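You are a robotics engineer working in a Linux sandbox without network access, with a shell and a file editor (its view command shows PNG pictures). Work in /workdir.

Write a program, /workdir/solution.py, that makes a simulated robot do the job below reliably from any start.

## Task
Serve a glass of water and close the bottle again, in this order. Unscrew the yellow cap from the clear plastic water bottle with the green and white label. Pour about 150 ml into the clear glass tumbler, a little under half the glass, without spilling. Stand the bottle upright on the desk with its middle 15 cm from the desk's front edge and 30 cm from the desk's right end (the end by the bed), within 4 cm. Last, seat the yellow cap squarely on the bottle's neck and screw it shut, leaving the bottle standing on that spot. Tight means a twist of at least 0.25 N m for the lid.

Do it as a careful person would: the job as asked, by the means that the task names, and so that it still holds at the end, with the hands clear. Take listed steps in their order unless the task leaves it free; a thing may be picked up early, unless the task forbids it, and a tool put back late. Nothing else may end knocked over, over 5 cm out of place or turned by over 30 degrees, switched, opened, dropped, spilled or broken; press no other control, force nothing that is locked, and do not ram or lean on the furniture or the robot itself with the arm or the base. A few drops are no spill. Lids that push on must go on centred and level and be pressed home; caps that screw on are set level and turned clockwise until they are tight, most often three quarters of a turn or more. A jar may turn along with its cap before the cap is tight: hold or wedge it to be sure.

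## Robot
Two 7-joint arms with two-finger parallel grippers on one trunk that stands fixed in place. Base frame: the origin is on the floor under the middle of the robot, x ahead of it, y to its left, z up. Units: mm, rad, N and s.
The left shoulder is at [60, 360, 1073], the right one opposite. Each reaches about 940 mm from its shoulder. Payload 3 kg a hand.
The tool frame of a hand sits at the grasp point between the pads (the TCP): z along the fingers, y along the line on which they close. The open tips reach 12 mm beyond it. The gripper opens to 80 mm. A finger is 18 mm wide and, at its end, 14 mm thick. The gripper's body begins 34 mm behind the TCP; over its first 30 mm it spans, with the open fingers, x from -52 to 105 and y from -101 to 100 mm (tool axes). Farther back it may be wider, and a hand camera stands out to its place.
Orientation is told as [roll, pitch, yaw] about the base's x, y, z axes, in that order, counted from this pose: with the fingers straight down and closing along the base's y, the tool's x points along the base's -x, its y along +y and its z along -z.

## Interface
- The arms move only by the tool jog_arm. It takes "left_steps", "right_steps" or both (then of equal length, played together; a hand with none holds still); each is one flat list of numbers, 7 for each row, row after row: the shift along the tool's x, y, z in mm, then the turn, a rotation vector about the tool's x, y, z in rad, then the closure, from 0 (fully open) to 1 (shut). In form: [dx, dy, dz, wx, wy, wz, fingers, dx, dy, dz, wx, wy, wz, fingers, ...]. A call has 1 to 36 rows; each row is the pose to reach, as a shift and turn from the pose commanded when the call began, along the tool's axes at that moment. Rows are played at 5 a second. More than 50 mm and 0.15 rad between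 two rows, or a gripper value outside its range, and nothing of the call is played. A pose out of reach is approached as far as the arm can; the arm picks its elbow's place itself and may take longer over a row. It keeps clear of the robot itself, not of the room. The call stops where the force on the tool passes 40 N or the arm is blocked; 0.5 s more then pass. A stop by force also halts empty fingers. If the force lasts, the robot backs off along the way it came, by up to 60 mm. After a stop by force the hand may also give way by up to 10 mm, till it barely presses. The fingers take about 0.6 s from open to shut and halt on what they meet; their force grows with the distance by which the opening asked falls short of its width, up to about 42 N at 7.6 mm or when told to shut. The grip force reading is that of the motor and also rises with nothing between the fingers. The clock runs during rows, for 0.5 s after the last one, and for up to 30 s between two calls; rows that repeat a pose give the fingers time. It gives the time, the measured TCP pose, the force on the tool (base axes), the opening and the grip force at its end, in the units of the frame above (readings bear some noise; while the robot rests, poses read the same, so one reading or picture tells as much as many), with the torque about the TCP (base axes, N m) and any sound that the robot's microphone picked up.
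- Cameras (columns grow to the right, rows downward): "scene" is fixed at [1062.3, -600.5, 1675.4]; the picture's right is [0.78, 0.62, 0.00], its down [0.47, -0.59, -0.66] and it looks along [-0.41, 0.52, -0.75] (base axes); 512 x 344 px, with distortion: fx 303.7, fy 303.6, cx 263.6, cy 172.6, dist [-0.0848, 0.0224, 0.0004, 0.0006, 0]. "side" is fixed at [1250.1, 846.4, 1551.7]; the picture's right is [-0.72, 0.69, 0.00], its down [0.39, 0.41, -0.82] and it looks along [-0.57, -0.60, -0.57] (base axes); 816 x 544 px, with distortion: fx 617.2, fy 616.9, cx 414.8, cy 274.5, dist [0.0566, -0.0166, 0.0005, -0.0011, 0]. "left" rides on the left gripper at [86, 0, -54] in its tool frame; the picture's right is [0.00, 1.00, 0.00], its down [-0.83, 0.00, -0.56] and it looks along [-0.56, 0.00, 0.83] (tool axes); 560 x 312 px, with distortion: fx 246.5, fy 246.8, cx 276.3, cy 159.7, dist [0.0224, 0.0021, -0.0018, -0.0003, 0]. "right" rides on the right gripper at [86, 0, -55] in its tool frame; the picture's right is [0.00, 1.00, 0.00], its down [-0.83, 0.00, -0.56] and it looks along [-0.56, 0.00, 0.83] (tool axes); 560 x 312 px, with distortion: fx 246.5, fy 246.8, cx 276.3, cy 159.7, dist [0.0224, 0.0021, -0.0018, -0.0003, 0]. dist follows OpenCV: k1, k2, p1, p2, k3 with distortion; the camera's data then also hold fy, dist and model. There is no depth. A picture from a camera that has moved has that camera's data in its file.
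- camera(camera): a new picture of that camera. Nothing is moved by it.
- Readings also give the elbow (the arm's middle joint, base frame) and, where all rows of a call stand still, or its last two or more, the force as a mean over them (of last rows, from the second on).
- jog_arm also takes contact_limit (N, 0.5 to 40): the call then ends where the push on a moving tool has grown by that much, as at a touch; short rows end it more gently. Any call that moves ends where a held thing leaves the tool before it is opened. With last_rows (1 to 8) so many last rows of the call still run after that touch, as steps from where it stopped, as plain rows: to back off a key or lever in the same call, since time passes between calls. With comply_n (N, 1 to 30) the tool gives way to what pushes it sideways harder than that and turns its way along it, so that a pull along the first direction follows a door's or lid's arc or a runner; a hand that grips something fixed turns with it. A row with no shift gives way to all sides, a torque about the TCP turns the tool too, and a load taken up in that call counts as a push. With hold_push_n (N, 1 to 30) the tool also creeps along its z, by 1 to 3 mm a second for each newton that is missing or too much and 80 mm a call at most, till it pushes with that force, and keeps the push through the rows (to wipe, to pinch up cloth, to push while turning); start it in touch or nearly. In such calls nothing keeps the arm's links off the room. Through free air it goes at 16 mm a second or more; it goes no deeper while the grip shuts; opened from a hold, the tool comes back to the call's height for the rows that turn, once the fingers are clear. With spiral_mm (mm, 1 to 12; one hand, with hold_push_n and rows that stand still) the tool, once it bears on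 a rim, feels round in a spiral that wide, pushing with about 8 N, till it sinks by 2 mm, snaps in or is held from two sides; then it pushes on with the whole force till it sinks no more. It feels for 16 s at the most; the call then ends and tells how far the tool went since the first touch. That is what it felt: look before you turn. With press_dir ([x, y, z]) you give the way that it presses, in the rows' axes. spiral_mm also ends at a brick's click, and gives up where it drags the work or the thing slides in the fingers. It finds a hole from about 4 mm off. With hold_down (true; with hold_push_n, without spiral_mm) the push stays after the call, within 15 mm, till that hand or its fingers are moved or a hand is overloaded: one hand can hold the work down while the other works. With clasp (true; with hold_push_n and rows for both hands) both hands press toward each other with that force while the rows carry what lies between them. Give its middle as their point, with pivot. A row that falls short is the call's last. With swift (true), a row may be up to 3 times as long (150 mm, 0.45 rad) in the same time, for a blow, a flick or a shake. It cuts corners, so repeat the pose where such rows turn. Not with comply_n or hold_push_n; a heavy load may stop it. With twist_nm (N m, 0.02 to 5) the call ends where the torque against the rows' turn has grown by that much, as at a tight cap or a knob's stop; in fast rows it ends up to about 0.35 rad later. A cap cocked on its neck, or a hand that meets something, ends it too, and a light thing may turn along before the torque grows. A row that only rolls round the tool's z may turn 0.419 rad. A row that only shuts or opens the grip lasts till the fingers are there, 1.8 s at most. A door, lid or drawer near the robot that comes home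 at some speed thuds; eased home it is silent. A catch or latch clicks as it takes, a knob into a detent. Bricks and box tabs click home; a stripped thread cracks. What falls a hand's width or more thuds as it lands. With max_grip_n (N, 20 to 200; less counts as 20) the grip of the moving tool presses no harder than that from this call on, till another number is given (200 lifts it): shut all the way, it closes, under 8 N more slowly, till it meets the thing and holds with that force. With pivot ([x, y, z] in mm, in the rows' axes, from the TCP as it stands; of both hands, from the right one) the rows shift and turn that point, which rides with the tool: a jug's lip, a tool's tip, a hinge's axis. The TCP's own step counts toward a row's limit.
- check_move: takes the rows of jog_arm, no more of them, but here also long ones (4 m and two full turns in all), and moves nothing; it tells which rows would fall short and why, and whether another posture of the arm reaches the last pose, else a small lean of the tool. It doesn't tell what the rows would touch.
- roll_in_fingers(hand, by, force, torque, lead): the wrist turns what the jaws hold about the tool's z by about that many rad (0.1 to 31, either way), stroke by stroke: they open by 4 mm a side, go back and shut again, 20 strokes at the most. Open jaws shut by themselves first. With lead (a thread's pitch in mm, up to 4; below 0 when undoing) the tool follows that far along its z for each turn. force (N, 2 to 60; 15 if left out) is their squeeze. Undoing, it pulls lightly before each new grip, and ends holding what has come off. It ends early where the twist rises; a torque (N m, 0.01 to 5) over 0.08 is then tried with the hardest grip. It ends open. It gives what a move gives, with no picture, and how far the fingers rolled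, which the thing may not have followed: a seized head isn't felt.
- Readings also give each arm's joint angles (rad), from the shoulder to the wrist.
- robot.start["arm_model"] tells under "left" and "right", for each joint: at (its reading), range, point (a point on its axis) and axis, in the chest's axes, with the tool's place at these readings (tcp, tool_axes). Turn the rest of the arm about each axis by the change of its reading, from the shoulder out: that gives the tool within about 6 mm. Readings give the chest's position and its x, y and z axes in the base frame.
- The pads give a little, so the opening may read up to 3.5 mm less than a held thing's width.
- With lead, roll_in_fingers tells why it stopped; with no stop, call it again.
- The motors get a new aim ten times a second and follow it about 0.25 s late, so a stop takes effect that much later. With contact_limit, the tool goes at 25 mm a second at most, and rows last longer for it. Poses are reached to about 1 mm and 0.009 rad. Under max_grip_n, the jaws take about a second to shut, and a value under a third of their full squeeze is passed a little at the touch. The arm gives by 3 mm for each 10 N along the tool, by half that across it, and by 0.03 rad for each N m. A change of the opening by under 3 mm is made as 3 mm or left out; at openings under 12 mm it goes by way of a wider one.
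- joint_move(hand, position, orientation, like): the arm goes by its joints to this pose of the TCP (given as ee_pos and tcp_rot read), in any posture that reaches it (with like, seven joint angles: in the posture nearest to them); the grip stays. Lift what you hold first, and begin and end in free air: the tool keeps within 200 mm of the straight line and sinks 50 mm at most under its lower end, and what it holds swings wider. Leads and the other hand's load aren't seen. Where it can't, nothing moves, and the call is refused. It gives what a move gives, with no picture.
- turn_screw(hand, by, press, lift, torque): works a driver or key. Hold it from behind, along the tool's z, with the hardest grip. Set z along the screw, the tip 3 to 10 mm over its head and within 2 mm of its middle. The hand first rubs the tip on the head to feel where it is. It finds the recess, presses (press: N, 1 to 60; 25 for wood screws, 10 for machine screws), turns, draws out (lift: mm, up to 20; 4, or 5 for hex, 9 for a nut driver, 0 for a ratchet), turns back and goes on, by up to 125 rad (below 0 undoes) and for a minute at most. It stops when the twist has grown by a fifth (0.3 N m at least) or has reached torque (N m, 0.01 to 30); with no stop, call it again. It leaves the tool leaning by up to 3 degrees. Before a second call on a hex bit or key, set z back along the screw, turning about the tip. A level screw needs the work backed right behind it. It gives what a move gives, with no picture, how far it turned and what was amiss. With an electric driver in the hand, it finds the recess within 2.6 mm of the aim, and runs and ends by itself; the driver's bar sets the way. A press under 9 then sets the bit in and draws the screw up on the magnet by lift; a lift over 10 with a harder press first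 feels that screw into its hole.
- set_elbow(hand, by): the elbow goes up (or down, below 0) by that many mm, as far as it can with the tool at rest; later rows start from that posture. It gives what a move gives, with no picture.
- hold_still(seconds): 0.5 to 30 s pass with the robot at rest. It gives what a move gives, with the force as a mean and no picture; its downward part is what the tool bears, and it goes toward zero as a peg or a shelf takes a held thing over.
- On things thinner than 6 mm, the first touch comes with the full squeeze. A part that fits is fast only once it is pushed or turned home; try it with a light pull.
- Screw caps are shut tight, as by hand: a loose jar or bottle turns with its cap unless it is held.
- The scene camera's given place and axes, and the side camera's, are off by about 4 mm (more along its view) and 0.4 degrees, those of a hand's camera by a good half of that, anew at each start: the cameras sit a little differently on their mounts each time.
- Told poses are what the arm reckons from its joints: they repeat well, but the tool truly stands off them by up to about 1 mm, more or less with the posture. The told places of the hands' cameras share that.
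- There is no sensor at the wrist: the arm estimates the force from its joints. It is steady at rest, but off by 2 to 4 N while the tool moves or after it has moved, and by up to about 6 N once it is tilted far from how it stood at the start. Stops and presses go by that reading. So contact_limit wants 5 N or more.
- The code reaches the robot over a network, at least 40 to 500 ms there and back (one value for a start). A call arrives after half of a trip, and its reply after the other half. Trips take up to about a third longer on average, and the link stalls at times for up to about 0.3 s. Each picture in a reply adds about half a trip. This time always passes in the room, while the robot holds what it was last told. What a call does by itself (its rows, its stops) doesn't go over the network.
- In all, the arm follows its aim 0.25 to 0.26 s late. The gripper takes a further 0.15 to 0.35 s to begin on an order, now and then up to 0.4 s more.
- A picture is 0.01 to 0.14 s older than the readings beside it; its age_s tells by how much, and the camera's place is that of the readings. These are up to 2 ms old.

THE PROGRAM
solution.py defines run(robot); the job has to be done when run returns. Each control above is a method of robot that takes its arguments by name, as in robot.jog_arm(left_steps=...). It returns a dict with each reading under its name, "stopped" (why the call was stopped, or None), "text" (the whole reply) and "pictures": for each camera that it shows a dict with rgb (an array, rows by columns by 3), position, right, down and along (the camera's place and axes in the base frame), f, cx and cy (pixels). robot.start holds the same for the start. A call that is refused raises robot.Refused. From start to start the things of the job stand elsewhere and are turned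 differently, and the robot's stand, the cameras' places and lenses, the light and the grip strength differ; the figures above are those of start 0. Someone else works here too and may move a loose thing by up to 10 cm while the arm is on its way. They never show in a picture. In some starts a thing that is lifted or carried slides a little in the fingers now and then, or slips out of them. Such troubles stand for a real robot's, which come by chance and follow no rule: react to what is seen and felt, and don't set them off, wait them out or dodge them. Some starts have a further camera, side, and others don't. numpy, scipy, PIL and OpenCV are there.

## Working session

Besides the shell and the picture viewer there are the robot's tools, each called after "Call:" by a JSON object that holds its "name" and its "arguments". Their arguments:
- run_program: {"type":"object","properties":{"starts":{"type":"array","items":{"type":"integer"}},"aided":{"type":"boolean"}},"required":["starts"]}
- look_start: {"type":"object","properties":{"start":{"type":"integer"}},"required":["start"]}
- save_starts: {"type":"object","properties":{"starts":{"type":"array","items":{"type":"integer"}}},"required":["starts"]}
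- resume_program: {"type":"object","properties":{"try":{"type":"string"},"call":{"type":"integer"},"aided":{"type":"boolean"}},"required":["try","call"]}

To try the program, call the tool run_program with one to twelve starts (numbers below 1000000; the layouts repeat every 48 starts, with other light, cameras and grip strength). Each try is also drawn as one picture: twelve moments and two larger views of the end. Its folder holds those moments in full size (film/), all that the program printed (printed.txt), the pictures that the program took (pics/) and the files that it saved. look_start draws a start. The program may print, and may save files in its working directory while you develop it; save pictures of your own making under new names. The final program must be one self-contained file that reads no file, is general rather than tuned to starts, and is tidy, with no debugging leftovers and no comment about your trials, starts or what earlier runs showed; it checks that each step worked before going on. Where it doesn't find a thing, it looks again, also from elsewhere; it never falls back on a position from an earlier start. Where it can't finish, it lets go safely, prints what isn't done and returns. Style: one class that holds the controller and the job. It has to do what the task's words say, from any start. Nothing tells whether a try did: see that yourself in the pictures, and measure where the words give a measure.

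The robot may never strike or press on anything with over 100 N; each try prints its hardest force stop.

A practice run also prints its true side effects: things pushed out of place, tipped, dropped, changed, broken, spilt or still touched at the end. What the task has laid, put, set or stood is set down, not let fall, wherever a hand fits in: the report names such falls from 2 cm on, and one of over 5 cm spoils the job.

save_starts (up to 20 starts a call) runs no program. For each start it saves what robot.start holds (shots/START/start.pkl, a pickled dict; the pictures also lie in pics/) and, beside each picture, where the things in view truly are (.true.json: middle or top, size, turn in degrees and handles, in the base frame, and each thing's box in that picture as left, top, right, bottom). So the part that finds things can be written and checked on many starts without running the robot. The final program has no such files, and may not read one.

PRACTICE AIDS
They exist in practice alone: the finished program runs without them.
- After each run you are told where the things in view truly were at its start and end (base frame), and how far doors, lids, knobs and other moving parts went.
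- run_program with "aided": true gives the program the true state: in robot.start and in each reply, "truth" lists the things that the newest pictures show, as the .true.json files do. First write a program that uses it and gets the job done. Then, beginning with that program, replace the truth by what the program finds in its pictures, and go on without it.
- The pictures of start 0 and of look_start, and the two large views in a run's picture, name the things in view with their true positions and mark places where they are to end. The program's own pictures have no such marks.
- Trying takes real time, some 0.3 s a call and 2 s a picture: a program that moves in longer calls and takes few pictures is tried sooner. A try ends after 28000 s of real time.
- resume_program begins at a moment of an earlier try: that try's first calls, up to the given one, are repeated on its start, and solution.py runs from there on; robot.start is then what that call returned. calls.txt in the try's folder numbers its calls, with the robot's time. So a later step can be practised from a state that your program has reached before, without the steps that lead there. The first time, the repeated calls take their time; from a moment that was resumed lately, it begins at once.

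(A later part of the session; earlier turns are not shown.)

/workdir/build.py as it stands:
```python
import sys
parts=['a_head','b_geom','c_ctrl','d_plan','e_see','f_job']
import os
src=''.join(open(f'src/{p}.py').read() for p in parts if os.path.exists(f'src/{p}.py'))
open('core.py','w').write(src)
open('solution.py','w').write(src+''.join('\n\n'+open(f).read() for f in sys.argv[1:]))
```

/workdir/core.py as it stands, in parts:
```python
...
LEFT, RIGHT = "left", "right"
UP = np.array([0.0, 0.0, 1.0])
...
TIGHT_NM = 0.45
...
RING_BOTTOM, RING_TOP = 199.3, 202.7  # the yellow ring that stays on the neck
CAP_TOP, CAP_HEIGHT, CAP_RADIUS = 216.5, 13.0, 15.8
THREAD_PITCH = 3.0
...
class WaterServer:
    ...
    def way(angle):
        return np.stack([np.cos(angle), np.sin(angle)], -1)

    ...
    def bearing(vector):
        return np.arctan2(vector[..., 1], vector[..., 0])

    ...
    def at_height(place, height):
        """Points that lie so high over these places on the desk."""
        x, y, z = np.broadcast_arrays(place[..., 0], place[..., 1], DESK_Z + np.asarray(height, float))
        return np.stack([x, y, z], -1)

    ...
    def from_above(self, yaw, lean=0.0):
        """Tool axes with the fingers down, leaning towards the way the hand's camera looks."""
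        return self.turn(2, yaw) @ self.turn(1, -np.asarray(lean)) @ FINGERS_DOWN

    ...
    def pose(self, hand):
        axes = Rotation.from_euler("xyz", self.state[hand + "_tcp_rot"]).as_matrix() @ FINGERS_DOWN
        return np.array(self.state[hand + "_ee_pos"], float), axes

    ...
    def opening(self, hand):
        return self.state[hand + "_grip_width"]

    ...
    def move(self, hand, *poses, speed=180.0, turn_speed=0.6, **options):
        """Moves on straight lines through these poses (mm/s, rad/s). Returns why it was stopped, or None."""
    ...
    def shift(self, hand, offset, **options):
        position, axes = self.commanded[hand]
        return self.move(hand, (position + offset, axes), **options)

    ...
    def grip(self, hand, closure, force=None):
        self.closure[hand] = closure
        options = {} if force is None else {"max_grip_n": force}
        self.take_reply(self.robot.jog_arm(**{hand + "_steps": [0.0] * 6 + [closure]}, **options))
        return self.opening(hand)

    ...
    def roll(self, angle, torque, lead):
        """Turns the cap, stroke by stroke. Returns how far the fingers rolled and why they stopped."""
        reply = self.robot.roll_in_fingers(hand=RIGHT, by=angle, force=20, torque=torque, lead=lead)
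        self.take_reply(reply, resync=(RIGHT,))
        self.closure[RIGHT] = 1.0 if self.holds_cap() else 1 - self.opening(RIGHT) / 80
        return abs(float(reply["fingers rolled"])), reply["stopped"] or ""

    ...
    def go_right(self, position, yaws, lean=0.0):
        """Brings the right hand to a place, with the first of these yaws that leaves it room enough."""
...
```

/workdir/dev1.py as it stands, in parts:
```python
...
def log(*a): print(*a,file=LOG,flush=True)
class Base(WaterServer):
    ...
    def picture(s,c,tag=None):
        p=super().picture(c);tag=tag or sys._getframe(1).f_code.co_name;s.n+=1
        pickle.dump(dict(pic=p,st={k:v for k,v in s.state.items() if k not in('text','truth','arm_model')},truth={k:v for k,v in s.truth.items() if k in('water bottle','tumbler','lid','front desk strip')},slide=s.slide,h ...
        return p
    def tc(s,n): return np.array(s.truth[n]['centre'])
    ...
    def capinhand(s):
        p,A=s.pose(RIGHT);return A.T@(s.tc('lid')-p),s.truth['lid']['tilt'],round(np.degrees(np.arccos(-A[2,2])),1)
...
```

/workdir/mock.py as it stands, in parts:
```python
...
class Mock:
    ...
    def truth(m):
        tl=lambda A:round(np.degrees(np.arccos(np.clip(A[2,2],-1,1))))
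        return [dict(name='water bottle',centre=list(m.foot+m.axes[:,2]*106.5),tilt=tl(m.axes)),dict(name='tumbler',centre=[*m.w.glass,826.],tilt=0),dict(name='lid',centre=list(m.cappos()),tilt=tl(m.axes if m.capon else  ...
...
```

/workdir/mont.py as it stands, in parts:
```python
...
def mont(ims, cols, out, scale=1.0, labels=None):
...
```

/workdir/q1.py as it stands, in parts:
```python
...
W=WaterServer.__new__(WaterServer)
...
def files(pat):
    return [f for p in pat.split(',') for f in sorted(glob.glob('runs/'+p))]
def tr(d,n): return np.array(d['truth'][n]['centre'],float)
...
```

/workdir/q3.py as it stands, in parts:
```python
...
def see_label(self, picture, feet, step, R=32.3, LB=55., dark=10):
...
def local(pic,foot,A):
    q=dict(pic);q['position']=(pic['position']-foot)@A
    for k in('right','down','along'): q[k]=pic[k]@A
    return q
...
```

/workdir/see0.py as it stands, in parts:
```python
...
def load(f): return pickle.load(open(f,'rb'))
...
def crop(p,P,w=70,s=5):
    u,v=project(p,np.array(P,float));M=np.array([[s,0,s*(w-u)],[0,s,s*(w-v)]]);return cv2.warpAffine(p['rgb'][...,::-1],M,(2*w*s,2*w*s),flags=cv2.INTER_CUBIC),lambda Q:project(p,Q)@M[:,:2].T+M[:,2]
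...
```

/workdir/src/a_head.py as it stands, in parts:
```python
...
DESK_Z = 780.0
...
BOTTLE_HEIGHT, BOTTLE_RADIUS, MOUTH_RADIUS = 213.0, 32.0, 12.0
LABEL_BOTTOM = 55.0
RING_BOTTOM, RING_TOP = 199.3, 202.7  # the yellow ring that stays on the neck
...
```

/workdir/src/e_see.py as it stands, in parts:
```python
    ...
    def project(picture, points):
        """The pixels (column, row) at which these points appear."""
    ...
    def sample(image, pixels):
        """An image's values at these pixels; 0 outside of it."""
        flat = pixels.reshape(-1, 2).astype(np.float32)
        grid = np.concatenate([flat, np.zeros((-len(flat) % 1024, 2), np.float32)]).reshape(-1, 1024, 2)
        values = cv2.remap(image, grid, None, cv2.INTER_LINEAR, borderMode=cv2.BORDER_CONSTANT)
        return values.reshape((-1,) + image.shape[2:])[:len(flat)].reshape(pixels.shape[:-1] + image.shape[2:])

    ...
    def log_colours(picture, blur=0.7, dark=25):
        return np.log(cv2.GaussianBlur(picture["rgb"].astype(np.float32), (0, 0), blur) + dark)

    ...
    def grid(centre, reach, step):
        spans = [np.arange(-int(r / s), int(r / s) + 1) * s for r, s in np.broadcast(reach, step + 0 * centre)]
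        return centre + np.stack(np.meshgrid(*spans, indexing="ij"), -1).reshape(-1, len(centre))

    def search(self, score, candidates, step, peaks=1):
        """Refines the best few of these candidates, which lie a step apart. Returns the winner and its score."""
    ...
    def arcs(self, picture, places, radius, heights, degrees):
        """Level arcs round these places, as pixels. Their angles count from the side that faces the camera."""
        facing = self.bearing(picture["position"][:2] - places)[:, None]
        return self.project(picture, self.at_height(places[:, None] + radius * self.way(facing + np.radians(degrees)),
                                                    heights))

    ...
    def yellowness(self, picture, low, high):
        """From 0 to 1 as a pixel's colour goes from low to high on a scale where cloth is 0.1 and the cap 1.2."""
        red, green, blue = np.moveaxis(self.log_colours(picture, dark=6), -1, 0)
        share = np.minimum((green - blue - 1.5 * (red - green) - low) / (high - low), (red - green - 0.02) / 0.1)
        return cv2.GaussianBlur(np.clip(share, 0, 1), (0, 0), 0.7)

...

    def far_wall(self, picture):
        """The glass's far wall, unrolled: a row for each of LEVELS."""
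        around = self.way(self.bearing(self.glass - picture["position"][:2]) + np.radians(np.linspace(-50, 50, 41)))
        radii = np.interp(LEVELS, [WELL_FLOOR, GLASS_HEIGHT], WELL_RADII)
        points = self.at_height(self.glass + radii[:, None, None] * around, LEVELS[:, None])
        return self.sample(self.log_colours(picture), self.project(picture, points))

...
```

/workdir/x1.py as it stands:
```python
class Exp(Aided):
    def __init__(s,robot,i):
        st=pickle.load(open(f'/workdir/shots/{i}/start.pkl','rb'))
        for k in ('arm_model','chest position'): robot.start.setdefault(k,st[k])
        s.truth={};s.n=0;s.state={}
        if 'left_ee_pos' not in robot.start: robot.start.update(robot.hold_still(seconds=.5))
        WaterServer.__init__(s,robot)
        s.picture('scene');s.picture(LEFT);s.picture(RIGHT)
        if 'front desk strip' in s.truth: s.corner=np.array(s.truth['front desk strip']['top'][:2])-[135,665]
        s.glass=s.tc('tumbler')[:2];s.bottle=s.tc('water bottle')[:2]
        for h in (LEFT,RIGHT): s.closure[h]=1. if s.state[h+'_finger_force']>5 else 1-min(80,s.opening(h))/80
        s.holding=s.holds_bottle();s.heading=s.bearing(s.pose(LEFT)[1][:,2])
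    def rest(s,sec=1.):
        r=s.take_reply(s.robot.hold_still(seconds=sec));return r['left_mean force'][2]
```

View /workdir/view/a.png

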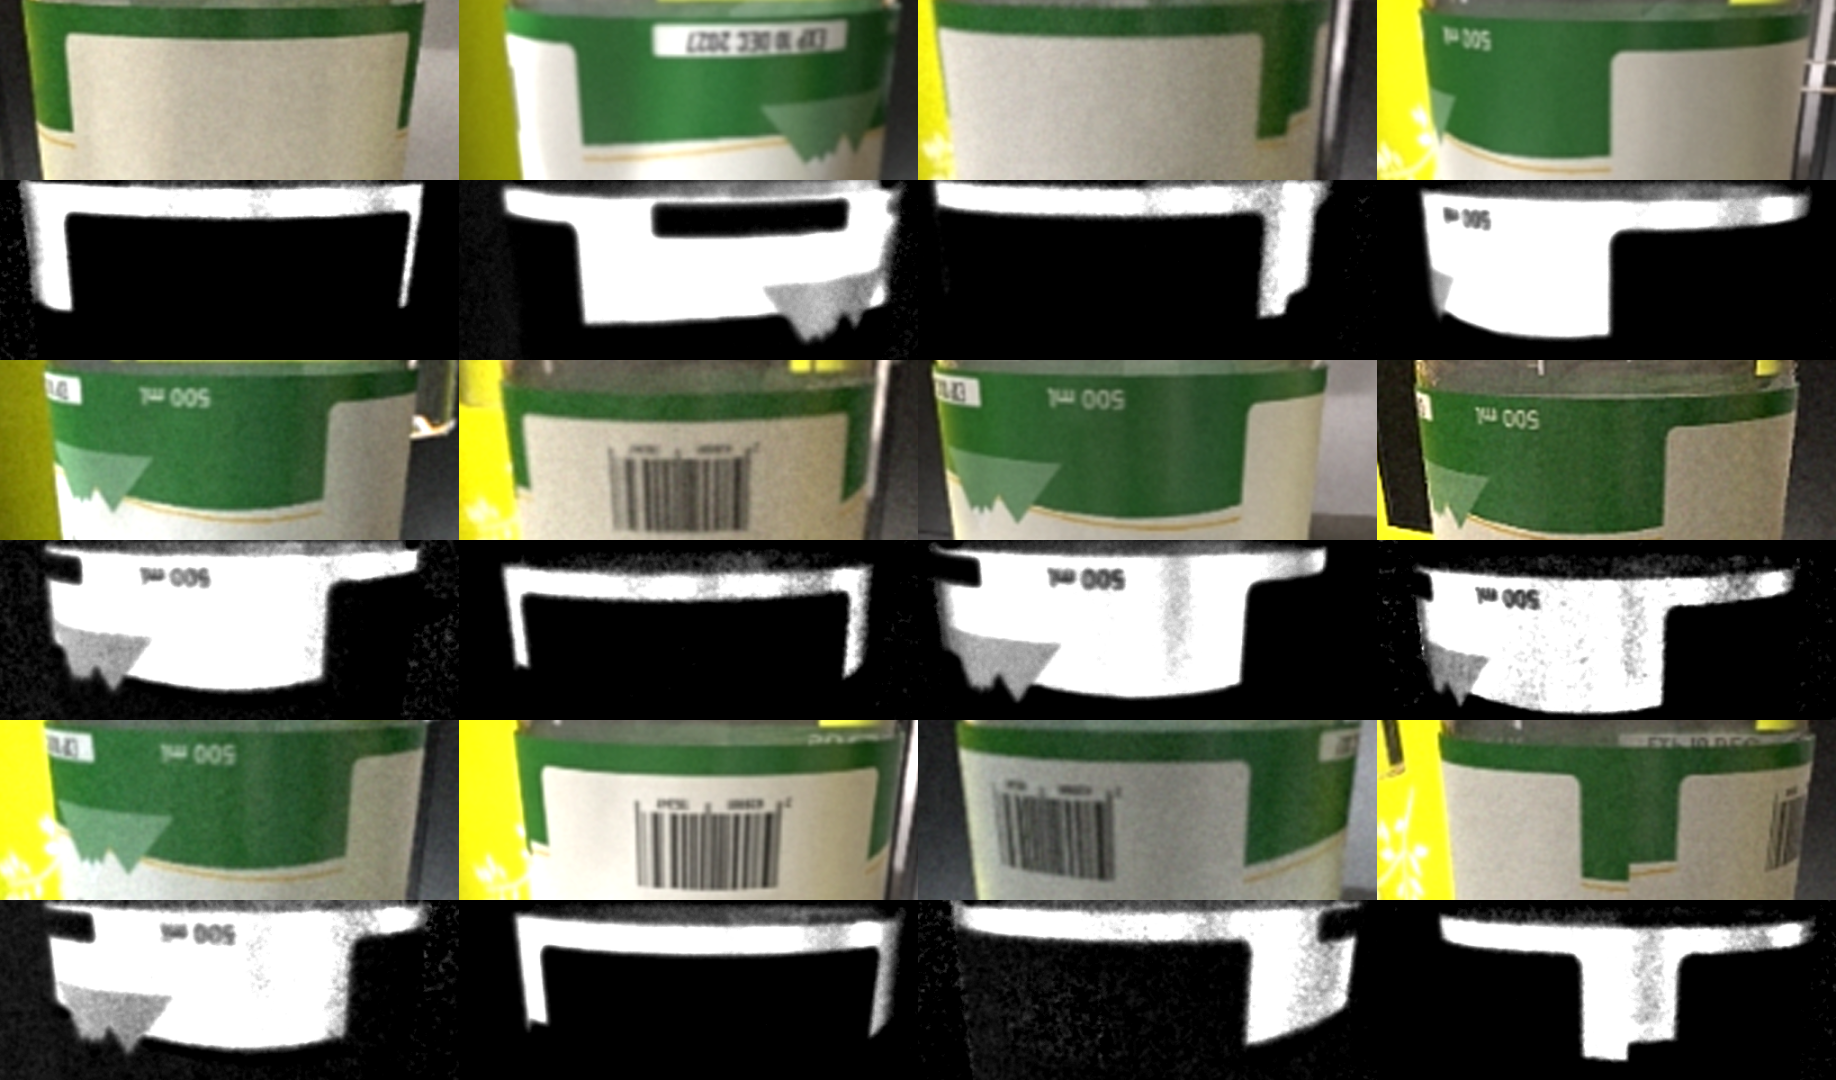

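```bash
cd /workdir && python3 - <<'E'
s=open('src/e_see.py').read()
new='''    def see_label(self, picture, feet, step):
        """The one of these points at which the bottle's foot is, by its label's green lower edge, and how surely."""
        red, green, blue = np.moveaxis(self.log_colours(picture, dark=10), -1, 0)
        band = np.clip((green - np.maximum(red, blue) - 0.06) / 0.35, 0, 1)

        def score(feet, margin):
            towards = picture["position"][:2] - feet[:, :2]
            visible = np.arccos(LABEL_RADIUS / np.maximum(np.linalg.norm(towards, axis=1), 1.2 * LABEL_RADIUS))

            def greenness(shares, inset, heights):
                around = self.way(self.bearing(towards)[:, None] + visible[:, None] * shares)
                points = self.at_height(feet[:, None, :2] + (LABEL_RADIUS - inset) * around,
                                        feet[:, 2:] - DESK_Z + LABEL_BOTTOM + np.reshape(heights, (-1, 1, 1)))
                return self.sample(band, self.project(picture, points)).max(0).mean(1)

            front, ends, heights = np.linspace(-0.9, 0.9, 21), np.array([-1, 1]), (2, 10, 14)
            return (greenness(front, 0, margin) - greenness(front, 0, -margin)
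                    + greenness(ends, margin, heights) - greenness(ends, -margin, heights)) / 2

        foot, clearness = self.search(lambda feet: score(feet, 1.6), feet, step, peaks=3)
        return self.search(lambda feet: score(feet, 0.7), self.grid(foot, [4, 4, 2], 0.5), 0.5)[0], clearness

    def far_wall('''
s=s.replace('    def far_wall(',new,1);open('src/e_see.py','w').write(s)
s=open('src/a_head.py').read().replace("LABEL_BOTTOM = 55.0","LABEL_BOTTOM, LABEL_RADIUS = 65.0, 31.5");open('src/a_head.py','w').write(s)
E
python3 build.py dev1.py; cat > q4.py <<'E'
from q3 import *
rows={}
for f in files('010_*/00[78]*sight_bottle*,010_*/*check_hold*'):
    d=load(f)
    if d['st']['left_grip_width']<70: continue
    b=tr(d,'water bottle')-[0,0,106.5];A=d['hold'][1];t=time.time();st=np.array([2,2,1.5])
    c,s=W.see_label(d['pic'],W.grid(b*[1,1,0]+[.7,1.1,780],[100,100,3] if 'sight' in f else [14,14,3],st),st);rows.setdefault(f.split('/')[1],[]).append(f'{np.round((c-b)@A,1)} {s:.2f}')
for k,v in rows.items(): print(k[9:],*v)
rows={}
for f in files('010_*/*_hold*,011*/*rep_left*'):
    d=load(f);ft,A=d['hold'];b=(tr(d,'water bottle')-ft)@A-[0,0,106.5]
    if d['st']['left_grip_width']>70: continue
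    p=local(d['pic'],ft-A[:,2]*780,A)
    c,s=W.see_label(p,W.grid(np.array([3,0,780.]),12,1.5),1.5);rows.setdefault(f.split('/')[1],[]).append([*(c-b-[0,0,780]),s,b[2]])
for k,v in rows.items():
    v=np.array(v);ok=v[:,4]>-12;print(k,v[ok,:3].mean(0),v[ok,:3].std(0),np.abs(v[ok,2]-v[0,2]).max().round(1),v[ok,3].min().round(2),v[~ok,3])
E
python3 q4.py
```

```text
1 [-3.5 -1.5 -1.5] 0.98 [-5.5 -1.6 -2.2] 0.99 [-3.2 -0.4 -1.4] 0.93 [-2.8 -0.9 -1.6] 0.95
10 [-4.3  2.3 -1.1] 0.79 [-0.4  1.6 -1. ] 0.90 [-0.5  2.7 -0.9] 0.76 [-0.6  1.9 -0.7] 0.78
12 [-0.1 -2.3 -1.9] 0.98 [-0.9 -2.8 -1.9] 0.97 [-0.6 -2.6 -1.3] 0.91 [-0.6 -2.3 -1.1] 0.93
15 [-0.   1.2 -0.2] 0.97 [-0.2  1.  -0.2] 0.96 [-0.2  2.4  0.2] 0.91 [-0.3  2.7  0.1] 0.90
19 [ 0.2  0.1 -1.1] 0.85 [-0.1  0.1 -1.4] 0.95 [ 3.2 -0.  -1.8] 0.94
2 [6.1 0.1 1.8] 0.93 [ 4.3 -0.1  1.7] 0.96 [2.3 0.7 1.5] 0.85 [3.2 0.2 1.6] 0.87
3 [ 0.7 -3.4 -1. ] 0.83 [ 1.3 -2.4 -0.8] 0.86 [ 0.6 -2.1 -1. ] 0.87 [ 0.9 -2.4 -0.9] 0.91
31 [ 4.8 -0.8  2. ] 0.90 [ 2.9 -0.3  2.2] 0.90 [1.5 0.3 2.2] 0.87 [ 0.7 -0.   2.1] 0.83
4 [ 2.2 -0.7 -1.8] 0.84 [ 1.7  0.5 -1.7] 0.89 [ 1.   0.9 -1.7] 0.88 [ 0.2  1.3 -1.9] 0.93
6 [1.9 2.8 0.1] 0.94 [0.4 2.9 0.2] 0.92
7 [-1.3  2.6 -1.7] 0.86 [-4.8  1.5 -1.9] 0.86 [-2.7  1.1 -1.3] 0.86 [-3.8  1.4 -2. ] 0.90
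9 [4.1 3.1 0.5] 0.94 [5.2 2.8 1. ] 0.97 [1.9 3.7 0.9] 0.83 [3.1 3.7 1.3] 0.84
010_start1 [ 6.14 -2.1  -0.42] [5.76 2.45 1.22] 2.5 0.65 []
010_start10 [4.75 2.16 0.06] [2.2  1.29 0.72] 1.7 0.75 []
010_start12 [ 5.99 -2.76 -0.68] [1.69 0.62 0.49] 1.8 0.58 []
010_start15 [5.31 1.74 1.11] [2.92 1.51 1.24] 4.0 0.82 []
010_start19 [ 7.98  0.36 -1.39] [1.34 0.62 0.33] 0.8 0.66 []
010_start2 [8.05 0.15 2.31] [0.6  0.85 0.57] 1.2 0.72 []
010_start3 [ 6.77 -2.95 -0.  ] [2.31 1.59 0.4 ] 1.3 0.82 []
010_start31 [ 9.8  -0.72  3.74] [3.8  1.43 0.58] 1.3 0.54 []
010_start4 [ 7.27  0.74 -0.92] [1.76 0.64 0.65] 1.7 0.81 []
010_start6 [5.18 3.35 0.79] [0. 0. 0.] 0.0 0.89 [0.25 0.  ]
010_start7 [ 2.75  1.2  -0.89] [1.05 0.59 0.73] 2.4 0.86 []
010_start9 [9.64 3.21 2.09] [2.96 1.45 0.86] 2.7 0.81 []
011_start6 [8.05 3.56 1.46] [0.78 0.27 0.46] 1.2 0.88 [0.25 0.28 0.23]
```

```bash
cd /workdir && cat > q4.py <<'E'
from q3 import *
ims=[];names=[]
for i in (1,2,3,4,7,9,10,12,15,19,31):
  fs=files(f'010_start{i}/*_right.pkl');fs=[f for f in fs if 'sight_' in f][-3:-1]
  for f in fs:
    d=load(f);b=tr(d,'water bottle');l=tr(d,'lid');im,pr=crop(d['pic'],[b[0],b[1],780+205],w=75,s=2)
    A=W.pose.__func__(type('o',(),dict(state=d['st']))(),RIGHT)
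    ims.append(im);names.append(f"{i} {l[2]-780:.0f} t{d['truth']['lid']['tilt']} tcp{A[0][2]-780:.1f}")
mont(ims,6,'view/a.png',1,names)
E
python3 q4.py; grep -h "neck\|^cap\|rose" runs/010_start{1,2,10}/log.txt | cut -c1-200
```

```text
cap  52.7 [675.  71. 990.] 0 [675.  70. 887.] 0 [ 676.2   69.9 1027.3]
cap  56.2 [675.  70. 990.] 0 [675.  70. 887.] 0 [675.7  70.6 992.8]
neck 83.6 [   0.    0. -141.] [ 0.3 -0.5  3.3] 1 0.3 [675.  70. 887.] 0
neck 88.4 [-76. 429.  86.] [-0.5 -0.4  2.7] 1 0.0 [675.  70. 887.] 0
neck 161.9 [ 18. 179. 100.] [0.3 0.1 6.5] 0 0.4 [ 770. -180.  887.] 1
neck 165.5 [   1.    0. -141.] [0.7 0.  6.9] 0 0.2 [ 770. -180.  887.] 1
neck 166.6 [   0.    0. -123.] [0.5 0.5 6.7] 0 0.2 [ 770. -180.  887.] 1
neck 167.6 [   0.    0. -123.] [0.6 0.3 7.1] 0 0.2 [ 770. -180.  887.] 1
neck 169.9 [   0.    0. -113.] [1.  0.3 6.6] 0 0.2 [ 770. -180.  887.] 1
   t 218.0 heard: thud | fingers rolled: 6.929 | strokes: 5 | stopped: the twist at the wrist rose to the torque asked for L [767.7, -177.3, 912.3] 55.9 R [770.5, -180.6, 1002.4] 48.0
cap  218.0 [ 703. -294.  786.] 180 [ 769. -180.  887.] 0 [ 770.5 -180.6 1002.4]
cap  225.6 [ 703. -294.  786.] 180 [ 769. -180.  886.] 0 [ 770.3 -180.3 1052.4]
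cap  54.2 [675.  69. 990.] 0 [675.  70. 887.] 0 [ 674.6   71.4 1029.5]
cap  57.5 [675.  69. 990.] 1 [675.  70. 887.] 1 [675.1  69.8 994.4]
neck 103.5 [  -1.    0. -141.] [ 0.8 -0.2  7. ] 0 0.3 [676.  68. 887.] 0
neck 108.7 [-74. 428.  90.] [-0.1 -0.1  6.9] 0 0.3 [676.  68. 887.] 0
neck 203.5 [ 21. 180. 100.] [-0.8  0.1  6. ] 0 0.4 [ 771. -181.  887.] 0
neck 207.6 [   1.   -1. -142.] [-0.8 -0.3  6.3] 0 0.3 [ 771. -182.  887.] 0
neck 209.2 [   0.    0. -124.] [-0.8  0.6  6.6] 0 0.3 [ 771. -182.  887.] 0
neck 210.8 [   0.    0. -124.] [-0.7  0.4  7. ] 0 0.3 [ 771. -182.  887.] 0
neck 214.2 [   0.    0. -106.] [-0.6 -0.1  6.6] 0 0.3 [ 771. -182.  887.] 0
   t 251.3 fingers rolled: 4.224 | strokes: 5 | stopped: the twist at the wrist rose to the torque asked for L [768.8, -176.8, 911.6] 56.9 R [770.2, -182.0, 997.5] 47.6
cap  251.3 [ 771. -182.  990.] 0 [ 771. -182.  887.] 0 [ 770.2 -182.   997.5]
cap  259.8 [ 771. -181.  990.] 0 [ 771. -181.  886.] 0 [ 770.1 -182.3 1047.2]
cap  55.6 [676.  91. 990.] 0 [675.  91. 887.] 0 [ 673.6   91.3 1028.7]
cap  58.9 [676.  90. 990.] 0 [675.  90. 887.] 0 [674.5  90.9 994.3]
neck 87.5 [  -1.    0. -141.] [1.1 0.8 4.6] 0 0.3 [675.  90. 887.] 0
neck 93.2 [-77. 500.  87.] [0.8 0.4 4.6] 0 0.1 [675.  90. 887.] 0
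neck 185.6 [ 18. 196. 100.] [ 0.4 -0.3  6.6] 0 0.2 [ 764. -224.  887.] 1
neck 189.8 [   2.   -1. -142.] [ 0.8 -0.1  6.9] 0 0.2 [ 764. -224.  887.] 0
neck 191.5 [   0.    0. -124.] [1.4 0.  7.3] 0 0.2 [ 764. -224.  887.] 1
neck 193.0 [  -1.    0. -124.] [ 0.4 -0.3  7.4] 0 0.2 [ 764. -224.  887.] 1
neck 195.9 [   0.    1. -106.] [ 1.3 -0.   6.9] 0 0.2 [ 764. -223.  888.] 0
   t 245.1 stops so far: 1, the hardest at 40 N | fingers rolled: 6.65 | strokes: 6 | stopped: the twist at the wrist rose to the torque asked for L [763.3, -220.4, 911.3] 56.4 R [764.2, -223.0, 1000.
cap  245.1 [ 765. -224.  990.] 1 [ 764. -223.  887.] 1 [ 764.2 -223.  1000.8]
cap  253.4 [ 763. -223.  990.] 0 [ 763. -223.  886.] 0 [ 764.6 -223.3 1050.7]
```

View /workdir/view/a.png

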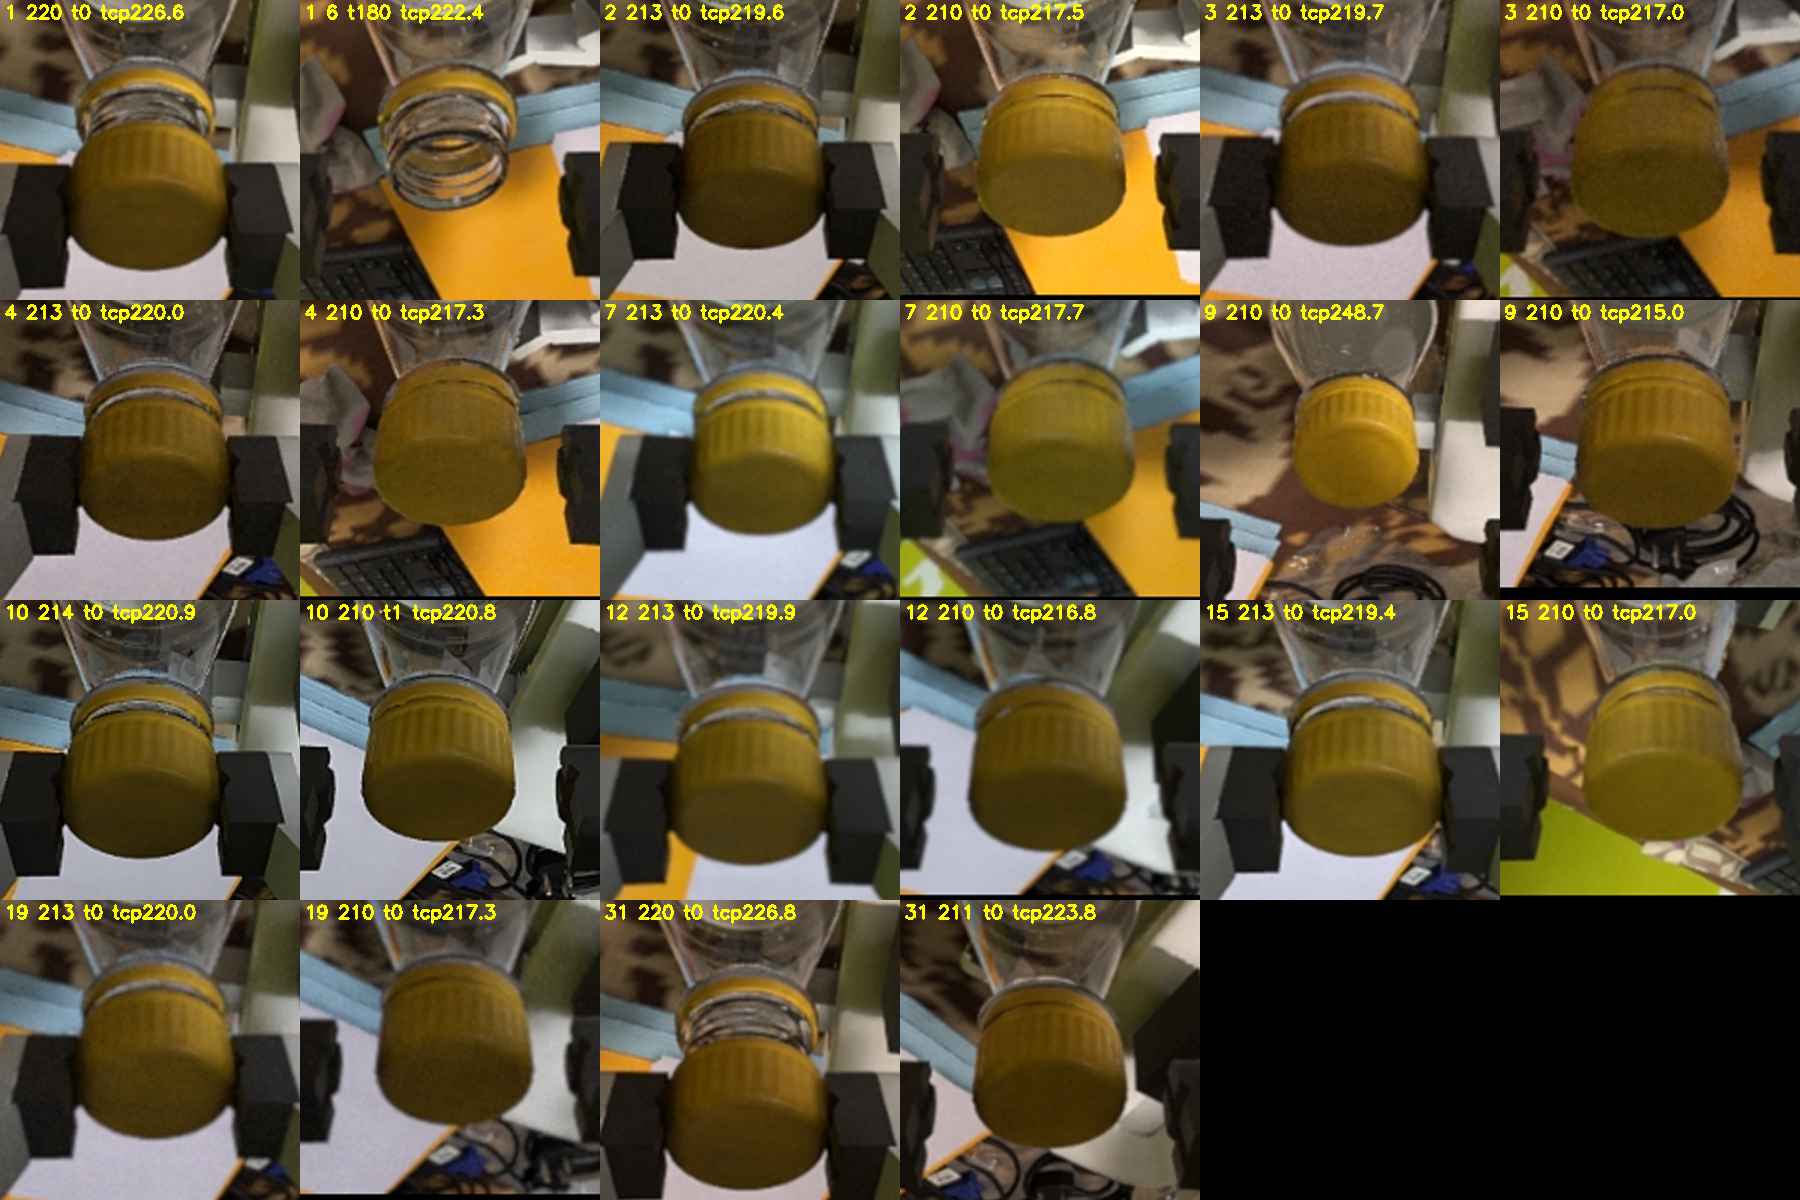

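```bash
cd /workdir && python3 - <<'E'
s=open('src/e_see.py').read()
new='''    def see_gap(self, picture, place):
        """How much of the bare neck shows above its yellow ring, up to the cap."""
        heights = np.arange(RING_BOTTOM - 9, RING_BOTTOM + 25, 0.25)
        curves = self.arcs(picture, np.tile(place, (len(heights), 1)), CAP_RADIUS - 0.5, heights[:, None],
                           np.linspace(-35, 35, 15))
        yellow = np.median(self.sample(self.yellowness(picture, 0.25, 0.7), curves), 1)
        ring = np.argmax(yellow[:72] > 0.6)
        return 0.25 * (1 - yellow[ring + 4:ring + 60]).sum() if yellow[ring] > 0.6 else np.inf

    def see_label('''
s=s.replace('    def see_label(',new,1);open('src/e_see.py','w').write(s)
E
python3 build.py dev1.py; cat > q4.py <<'E'
from q3 import *
for i in (1,2,3,4,7,9,10,12,15,19,31):
  fs=files(f'010_start{i}/*_right.pkl');fs=[f for f in fs if 'sight_' in f];o=[]
  for f in fs[:2]+fs[-3:]:
    d=load(f);b=tr(d,'water bottle');l=tr(d,'lid')
    o.append(f"{l[2]-780:3.0f}:{W.see_gap(d['pic'],b[:2]):4.1f}")
  print(i,*o)
E
python3 q4.py; tail -32 runs/010_start1/calls.txt | cut -c1-150
```

```text
1 210: 0.1 210: 0.0 220:11.7   6:11.1   6:10.7
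2 210: 0.0 210: 0.0 213: 3.8 210: 0.0 210: 0.1
3 210: 0.1 210: 0.0 213: 4.7 210: 1.9 210: 0.1
4 210: 0.0 210: 0.0 213: 4.0 210: 1.1 210: 0.1
7 210: 0.0 210: 0.0 213: 3.1 210: 0.0 210: 0.1
9 210: 0.0 210: 0.0 210: 0.0 210: 0.0 248:13.0
10 210: 0.1 210: 0.0 214: 3.6 210: 0.0 210: 0.1
12 210: 0.0 210: 0.0 213: 4.1 210: 0.0 210: 0.1
15 210: 0.0 210: 0.0 213: 4.3 210: 1.1 210: 0.1
19 210: 0.1 210: 0.0 213: 4.2 210: 0.0 210: 0.1
31 210: 0.0 210: 0.0 220:12.3 211: 0.0 210: 0.1
110 146.0 s camera
111 146.9 s jog_arm
112 148.9 s jog_arm
113 150.1 s jog_arm
114 150.8 s jog_arm
115 150.9 s camera
116 153.2 s jog_arm
117 153.3 s camera
118 155.2 s jog_arm
119 155.3 s camera
120 156.7 s jog_arm
121 156.8 s camera
122 157.9 s jog_arm
123 159.1 s jog_arm
124 159.2 s camera
125 161.9 s jog_arm
126 162.1 s camera
127 165.5 s jog_arm
128 165.6 s camera
129 166.6 s jog_arm
130 166.7 s camera
131 167.6 s jog_arm
132 167.7 s camera
133 169.9 s jog_arm
134 170.0 s camera
135 218.0 s roll_in_fingers
136 218.1 s camera
137 219.8 s jog_arm
138 221.0 s jog_arm
139 225.6 s jog_arm
140 225.7 s camera
141 228.4 s jog_arm
```

```bash
cd /workdir && cat > x2.py <<'E'
def spiral(s):
    p0,A=s.pose(RIGHT);b=s.tc('water bottle');d=(b-s.tc('lid'))*[1,1,0];p0=p0+d;s.closure[RIGHT]=1.
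    for off,push,sp in (((2,0),5,4),((0,-3),8,5),((-1.2,1.2),8,3),((-3.5,-2),8,6)):
        s.move(RIGHT,(p0+[*off,0],A),speed=30)
        st=s.shift(RIGHT,-24*UP,speed=12,contact_limit=5)
        log('OFF',off,st,s.pose(RIGHT)[0],s.state['right_contact_force'],'gap',s.see_gap(s.picture(RIGHT,'a'),b[:2]),s.tc('lid'),s.tc('water bottle'),*s.capinhand())
        st=s.shift(RIGHT,0*UP,hold_push_n=push,spiral_mm=sp);s.commanded[RIGHT]=s.pose(RIGHT)
        log('SPI',st,s.state['text'][-400:].split('\n')[-3:],s.pose(RIGHT)[0],s.state['right_contact_force'],'gap',s.see_gap(s.picture(RIGHT,'b'),b[:2]),s.tc('lid'),s.tc('water bottle'),s.truth['water bottle']['tilt'],*s.capinhand())
        if off[0]>-3: s.move(RIGHT,(np.append(s.pose(RIGHT)[0][:2],p0[2]),A),speed=25)
    log(s.roll(12.,TIGHT_NM,THREAD_PITCH),'gap',s.see_gap(s.picture(RIGHT,'c'),b[:2]),s.tc('lid'),s.tc('water bottle'))
def flip(s):
    c=s.tc('lid')[:2];s.cap=c;s.closure[RIGHT]=.3;s.holding=False
    for h,yaw in ((200,1.5),(110,1.5),(50,1.5),(50,0.),(50,-1.)):
        s.go_right(s.at_height(c,h),[yaw]);s.picture(RIGHT,'up')
    yaw=0.;s.go_right(s.at_height(c,50),[yaw],.42);s.picture(RIGHT,'lean')
    for k,h in enumerate((10,17)):
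        st=s.move(RIGHT,(s.at_height(c,h),s.from_above(yaw,.42)),speed=30,contact_limit=8);s.grip(RIGHT,1.,20);s.picture(RIGHT,'g');log('grip',st,s.opening(RIGHT),s.truth['lid'],*s.capinhand())
        s.move(RIGHT,(s.at_height(c,30),s.from_above(yaw,.42)),(s.at_height(c,30),s.from_above(yaw,-.96)),speed=60)
        st=s.move(RIGHT,(s.at_height(c,8),s.from_above(yaw,-.96)),speed=12,contact_limit=5);s.picture(RIGHT,'d');log('down',st,s.pose(RIGHT)[0],s.truth['lid'],*s.capinhand())
        s.grip(RIGHT,.55);s.picture(RIGHT,'o');log('open',s.opening(RIGHT),s.truth['lid'],*s.capinhand())
        if k==0: s.move(RIGHT,(s.at_height(c,19),s.from_above(yaw,-.96)),(s.at_height(c,19),s.from_above(yaw,.42)),speed=60);s.picture(RIGHT,'r');log('back',s.truth['lid'],*s.capinhand())
    s.move(RIGHT,(s.at_height(c,50),s.from_above(yaw,-.96)),(s.at_height(c,50),s.from_above(yaw,0)),speed=60);s.picture(RIGHT,'e');log('end',s.truth['lid'])
def run(robot):
    try:
        s=Exp(robot,1);(spiral if s.state['t']<200 else flip)(s)
    except Exception: log(traceback.format_exc())
E
python3 build.py dev1.py x1.py x2.py
```

```text
(no output)
```

Call:
{"name": "resume_program", "arguments": {"try": "010_start1", "call": 132, "aided": true}}

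```text
start 1: the program ran to its end; ended at 272 s after 28 calls; force stops 0; side effects: water is still touched; picture: runs/012_start1/film.png
truly, at the start (base frame, mm): water bottle middle [833.0, 457.0, 886.0], turned -2.0 degrees; tumbler middle [650.0, -120.0, 826.0], turned -91.0 degrees; front desk strip top [755.0, 185.0, 780.0], turned -90.0 degrees; lid middle [833.0, 457.0, 990.0], turned -2.0 degrees
truly, at the end (base frame, mm): water bottle middle [769.0, -178.0, 887.0], turned -49.0 degrees; tumbler middle [650.0, -120.0, 826.0], turned -91.0 degrees; front desk strip top [755.0, 185.0, 780.0], turned -90.0 degrees; lid middle [768.0, -177.0, 990.0], turned -22.0 degrees; pink rag middle [969.0, -367.0, 788.0], its own corners [[887.0, -301.0, 781.0], [935.0, -423.0, 781.0], [1046.0, -442.0, 785.0], [1047.0, -290.0, 781.0]], 46% lying open; lower blue folder cover middle [1074.0, -113.0, 796.0], turned to -0.0 degrees (shut 0.0, open 178.0); lower blue folder middle [1073.0, -113.0, 794.0], turned -86.0 degrees; upper blue folder cover middle [1089.0, -106.0, 801.0], turned to -0.0 degrees (shut 0.0, open 178.0); upper blue folder middle [1088.0, -106.0, 799.0], turned -86.0 degrees; video lead middle [1057.0, 4.0, 784.0]; bottom paper sheet middle [1088.0, -37.0, 805.0], its own corners [[976.0, 53.0, 794.0], [989.0, -142.0, 795.0], [1200.0, -128.0, 816.0], [1186.0, 68.0, 815.0]], 100% lying open; top paper sheet middle [1089.0, -36.0, 806.0], its own corners [[974.0, 51.0, 794.0], [994.0, -144.0, 796.0], [1204.0, -122.0, 817.0], [1183.0, 73.0, 815.0]], 100% lying open; middle paper sheet middle [1090.0, -35.0, 806.0], its own corners [[972.0, 48.0, 794.0], [998.0, -146.0, 797.0], [1207.0, -117.0, 817.0], [1181.0, 77.0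, 815.0]], 100% lying open; yellow folder middle [1120.0, -103.0, 805.0], turned -84.0 degrees; yellow folder cover middle [1121.0, -103.0, 807.0], turned to -0.0 degrees (shut 0.0, open 178.0); keyboard cord middle [1138.0, -230.0, 789.0]
truly, parts that move: lower blue folder cover turns from 0 (shut) to 178 (open) degrees: -0 at the start, -0 to -0 on the way, -0 at the end; upper blue folder cover turns from 0 (shut) to 178 (open) degrees: -0 at the start, -0 to -0 on the way, -0 at the end; socket one switch turns from -11 (shut) to 11 (open) degrees: -11 at the start, -11 to -11 on the way, -11 at the end; socket two switch turns from -11 (shut) to 11 (open) degrees: -11 at the start, -11 to -11 on the way, -11 at the end; socket three switch turns from -11 (shut) to 11 (open) degrees: -11 at the start, -11 to -11 on the way, -11 at the end; socket four switch turns from -11 (shut) to 11 (open) degrees: -11 at the start, -11 to -11 on the way, -11 at the end; number pad zero key slides from 0 (shut) to 3 (open) mm: -0 at the start, -0 to -0 on the way, -0 at the end; right key slides from 0 (shut) to 3 (open) mm: -0 at the start, -0 to -0 on the way, -0 at the end
```

Call:
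{"name": "resume_program", "arguments": {"try": "010_start1", "call": 141, "aided": true}}

```text
start 1: the program ran to its end; ended at 236 s after 9 calls; force stops 0; side effects: none; picture: runs/013_start1/film.png
truly, at the start (base frame, mm): water bottle middle [833.0, 457.0, 886.0], turned -2.0 degrees; tumbler middle [650.0, -120.0, 826.0], turned -91.0 degrees; front desk strip top [755.0, 185.0, 780.0], turned -90.0 degrees; lid middle [833.0, 457.0, 990.0], turned -2.0 degrees
truly, at the end (base frame, mm): water bottle middle [769.0, -180.0, 886.0], turned -51.0 degrees; tumbler middle [650.0, -120.0, 826.0], turned -91.0 degrees; front desk strip top [755.0, 185.0, 780.0], turned -90.0 degrees; lid middle [703.0, -294.0, 786.0], turned 58.0 degrees; pink rag middle [969.0, -367.0, 788.0], its own corners [[887.0, -301.0, 781.0], [935.0, -423.0, 781.0], [1046.0, -442.0, 785.0], [1047.0, -290.0, 781.0]], 46% lying open; lower blue folder middle [1073.0, -113.0, 794.0], turned -86.0 degrees; lower blue folder cover middle [1074.0, -113.0, 796.0], turned to -0.0 degrees (shut 0.0, open 178.0); upper blue folder middle [1088.0, -106.0, 799.0], turned -86.0 degrees; upper blue folder cover middle [1089.0, -106.0, 801.0], turned to -0.0 degrees (shut 0.0, open 178.0); left key middle [1135.0, -298.0, 796.0], slid to -0.0 (shut 0.0, open 3.0); down key middle [1135.0, -317.0, 796.0], slid to -0.0 (shut 0.0, open 3.0); right ctrl key middle [1135.0, -269.0, 796.0], slid to -0.0 (shut 0.0, open 3.0); right key middle [1135.0, -336.0, 796.0], slid to -0.0 (shut 0.0, open 3.0); number pad zero key middle [1135.0, -369.0, 796.0], slid to -0.0 (shut 0.0, open 3.0); keyboard cord middle [1138.0, -230.0, 789.0]
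truly, parts that move: lower blue folder cover turns from 0 (shut) to 178 (open) degrees: -0 at the start, -0 to -0 on the way, -0 at the end; upper blue folder cover turns from 0 (shut) to 178 (open) degrees: -0 at the start, -0 to -0 on the way, -0 at the end; yellow folder cover turns from 0 (shut) to 178 (open) degrees: -0 at the start, -0 to -0 on the way, -0 at the end; left key slides from 0 (shut) to 3 (open) mm: -0 at the start, -0 to -0 on the way, -0 at the end; down key slides from 0 (shut) to 3 (open) mm: -0 at the start, -0 to -0 on the way, -0 at the end; right ctrl key slides from 0 (shut) to 3 (open) mm: -0 at the start, -0 to -0 on the way, -0 at the end; right key slides from 0 (shut) to 3 (open) mm: -0 at the start, -0 to -0 on the way, -0 at the end; number pad zero key slides from 0 (shut) to 3 (open) mm: -0 at the start, -0 to -0 on the way, -0 at the end
```

```bash
cd /workdir; cut -c1-420 runs/012_start1/log.txt; cut -c1-250 runs/013_start1/log.txt
```

```text
   t 167.7 taken L [768.0, -177.4, 912.6] 57.3 R [770.6, -180.2, 1017.3] 30.8
   t 171.0 stopped in row 7 (right hand): the force on the tool changed by as much as was asked; the commanded pose now lies on the row's line, as far along as the tool got L [767.9, -177.5, 912.6] 57.3 R [772.5, -179.6, 1006.7] 30.8
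OFF (2, 0) stopped in row 7 (right hand): the force on the tool changed by as much as was asked; the commanded pose now lies on the row's line, as far along as the tool got [ 772.5 -179.6 1006.7] [-0.8, 0.8, 1.2] gap 11.617304 [ 772. -180. 1000.] [ 770. -180.  887.] [ 0.7 -0.1  6.7] 0 0.3
   t 176.8 the right tool went since the first touch: [-2.7, 0.5, -6.5] | stopped in row 1 (right hand): it sank and bears again, or is held from two sides; the commanded pose is now the measured one L [768.1, -176.9, 912.1] 56.1 R [770.1, -179.1, 1000.2] 30.8
SPI stopped in row 1 (right hand): it sank and bears again, or is held from two sides; the commanded pose is now the measured one ['chest position: [-0.2, 0.0, 1072.9]', 'chest axes: [[1.0, 0.0, 0.0], [0.0, 1.0, 0.0], [0.0, 0.0, 1.0]]', 'stopped in row 1 (right hand): it sank and bears again, or is held from two sides; the commanded pose is now the measured one'] [ 770.1 -179.1 1000.2] [-0.6, -1.0, 0.7] gap 4.03265 [
   t 181.2 stopped in row 7 (right hand): the force on the tool changed by as much as was asked; the commanded pose now lies on the row's line, as far along as the tool got L [768.2, -176.8, 911.8] 56.1 R [771.1, -183.2, 1006.6] 30.8
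OFF (0, -3) stopped in row 7 (right hand): the force on the tool changed by as much as was asked; the commanded pose now lies on the row's line, as far along as the tool got [ 771.1 -183.2 1006.6] [-0.4, 0.4, 1.5] gap 10.367435 [ 770. -183. 1000.] [ 769. -180.  887.] [0.9 0.7 6.6] 0 0.4
   t 191.4 the right tool went since the first touch: [0.0, 4.7, -6.3] | stopped in row 1 (right hand): it sank and bears again, or is held from two sides; the commanded pose is now the measured one L [768.3, -176.7, 911.8] 56.0 R [771.1, -178.2, 1000.2] 30.8
SPI stopped in row 1 (right hand): it sank and bears again, or is held from two sides; the commanded pose is now the measured one ['chest position: [-0.2, 0.0, 1072.9]', 'chest axes: [[1.0, 0.0, 0.0], [0.0, 1.0, 0.0], [0.0, 0.0, 1.0]]', 'stopped in row 1 (right hand): it sank and bears again, or is held from two sides; the commanded pose is now the measured one'] [ 771.1 -178.2 1000.2] [-0.3, 1.1, 0.8] gap 4.114072 [
   t 196.3 stopped in row 10 (right hand): the force on the tool changed by as much as was asked; the commanded pose now lies on the row's line, as far along as the tool got L [767.8, -177.1, 911.1] 56.0 R [770.0, -179.3, 1000.3] 30.8
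OFF (-1.2, 1.2) stopped in row 10 (right hand): the force on the tool changed by as much as was asked; the commanded pose now lies on the row's line, as far along as the tool got [ 770.  -179.3 1000.3] [1.6, 0.5, 0.7] gap 3.8367581 [ 768. -180.  993.] [ 769. -179.  887.] [2.1 0.2 7.3] 1 0.3
   t 213.6 the right tool went since the first touch: [-0.3, 1.7, -0.1] L [767.4, -175.8, 910.6] 55.9 R [769.8, -177.2, 1000.1] 30.8
SPI None ['the right tool went since the first touch: [-0.3, 1.7, -0.1]', 'chest position: [-0.4, 0.1, 1072.9]', 'chest axes: [[1.0, 0.0, 0.0002], [0.0, 1.0, -0.0001], [-0.0002, 0.0001, 1.0]]'] [ 769.8 -177.2 1000.1] [2.4, -3.6, 8.9] gap 3.9991407 [ 768. -178.  993.] [ 769. -178.  887.] 1 [2.  0.1 7.1] 1 0.6
   t 218.2 stopped in row 7 (right hand): the force on the tool changed by as much as was asked; the commanded pose now lies on the row's line, as far along as the tool got L [767.9, -177.2, 911.1] 55.9 R [767.1, -181.6, 1006.9] 30.8
OFF (-3.5, -2) stopped in row 7 (right hand): the force on the tool changed by as much as was asked; the commanded pose now lies on the row's line, as far along as the tool got [ 767.1 -181.6 1006.9] [-0.5, -0.7, 0.7] gap 6.5145617 [ 765. -183. 1000.] [ 769. -180.  887.] [ 2.5 -0.3  6.9] 1 0.4
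   t 234.5 the right tool went since the first touch: [3.0, 5.7, -6.6] | stopped in row 1 (right hand): it sank and bears again, or is held from two sides; the commanded pose is now the measured one L [768.1, -176.6, 910.8] 55.9 R [770.4, -176.0, 1000.4] 30.8
SPI stopped in row 1 (right hand): it sank and bears again, or is held from two sides; the commanded pose is now the measured one ['chest position: [-0.2, 0.0, 1072.9]', 'chest axes: [[1.0, 0.0, 0.0], [0.0, 1.0, 0.0], [0.0, 0.0, 1.0]]', 'stopped in row 1 (right hand): it sank and bears again, or is held from two sides; the commanded pose is now the measured one'] [ 770.4 -176.  1000.4] [-0.8, 0.4, -0.8] gap 3.8503544
   t 271.8 fingers rolled: 4.224 | strokes: 5 | stopped: the twist at the wrist rose to the torque asked for L [768.1, -176.7, 910.6] 55.9 R [768.6, -177.3, 997.9] 47.6
(4.224, 'the twist at the wrist rose to the torque asked for') gap 0.016658321 [ 768. -177.  990.] [ 769. -178.  887.]
Traceback (most recent call last):
  File "solution.py", line 1110, in run
    s=Exp(robot,1);(spiral if s.state['t']<200 else flip)(s)
                   ~~~~~~~~~~~~~~~~~~~~~~~~~~~~~~~~~~~~~~^^^
  File "solution.py", line 1099, in flip
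    s.go_right(s.at_height(c,h),[yaw]);s.picture(RIGHT,'up')
    ~~~~~~~~~~^^^^^^^^^^^^^^^^^^^^^^^^
  File "solution.py", line 812, in go_right
    raise RuntimeError("the right hand finds no free way")
RuntimeError: the right hand finds no free way
```

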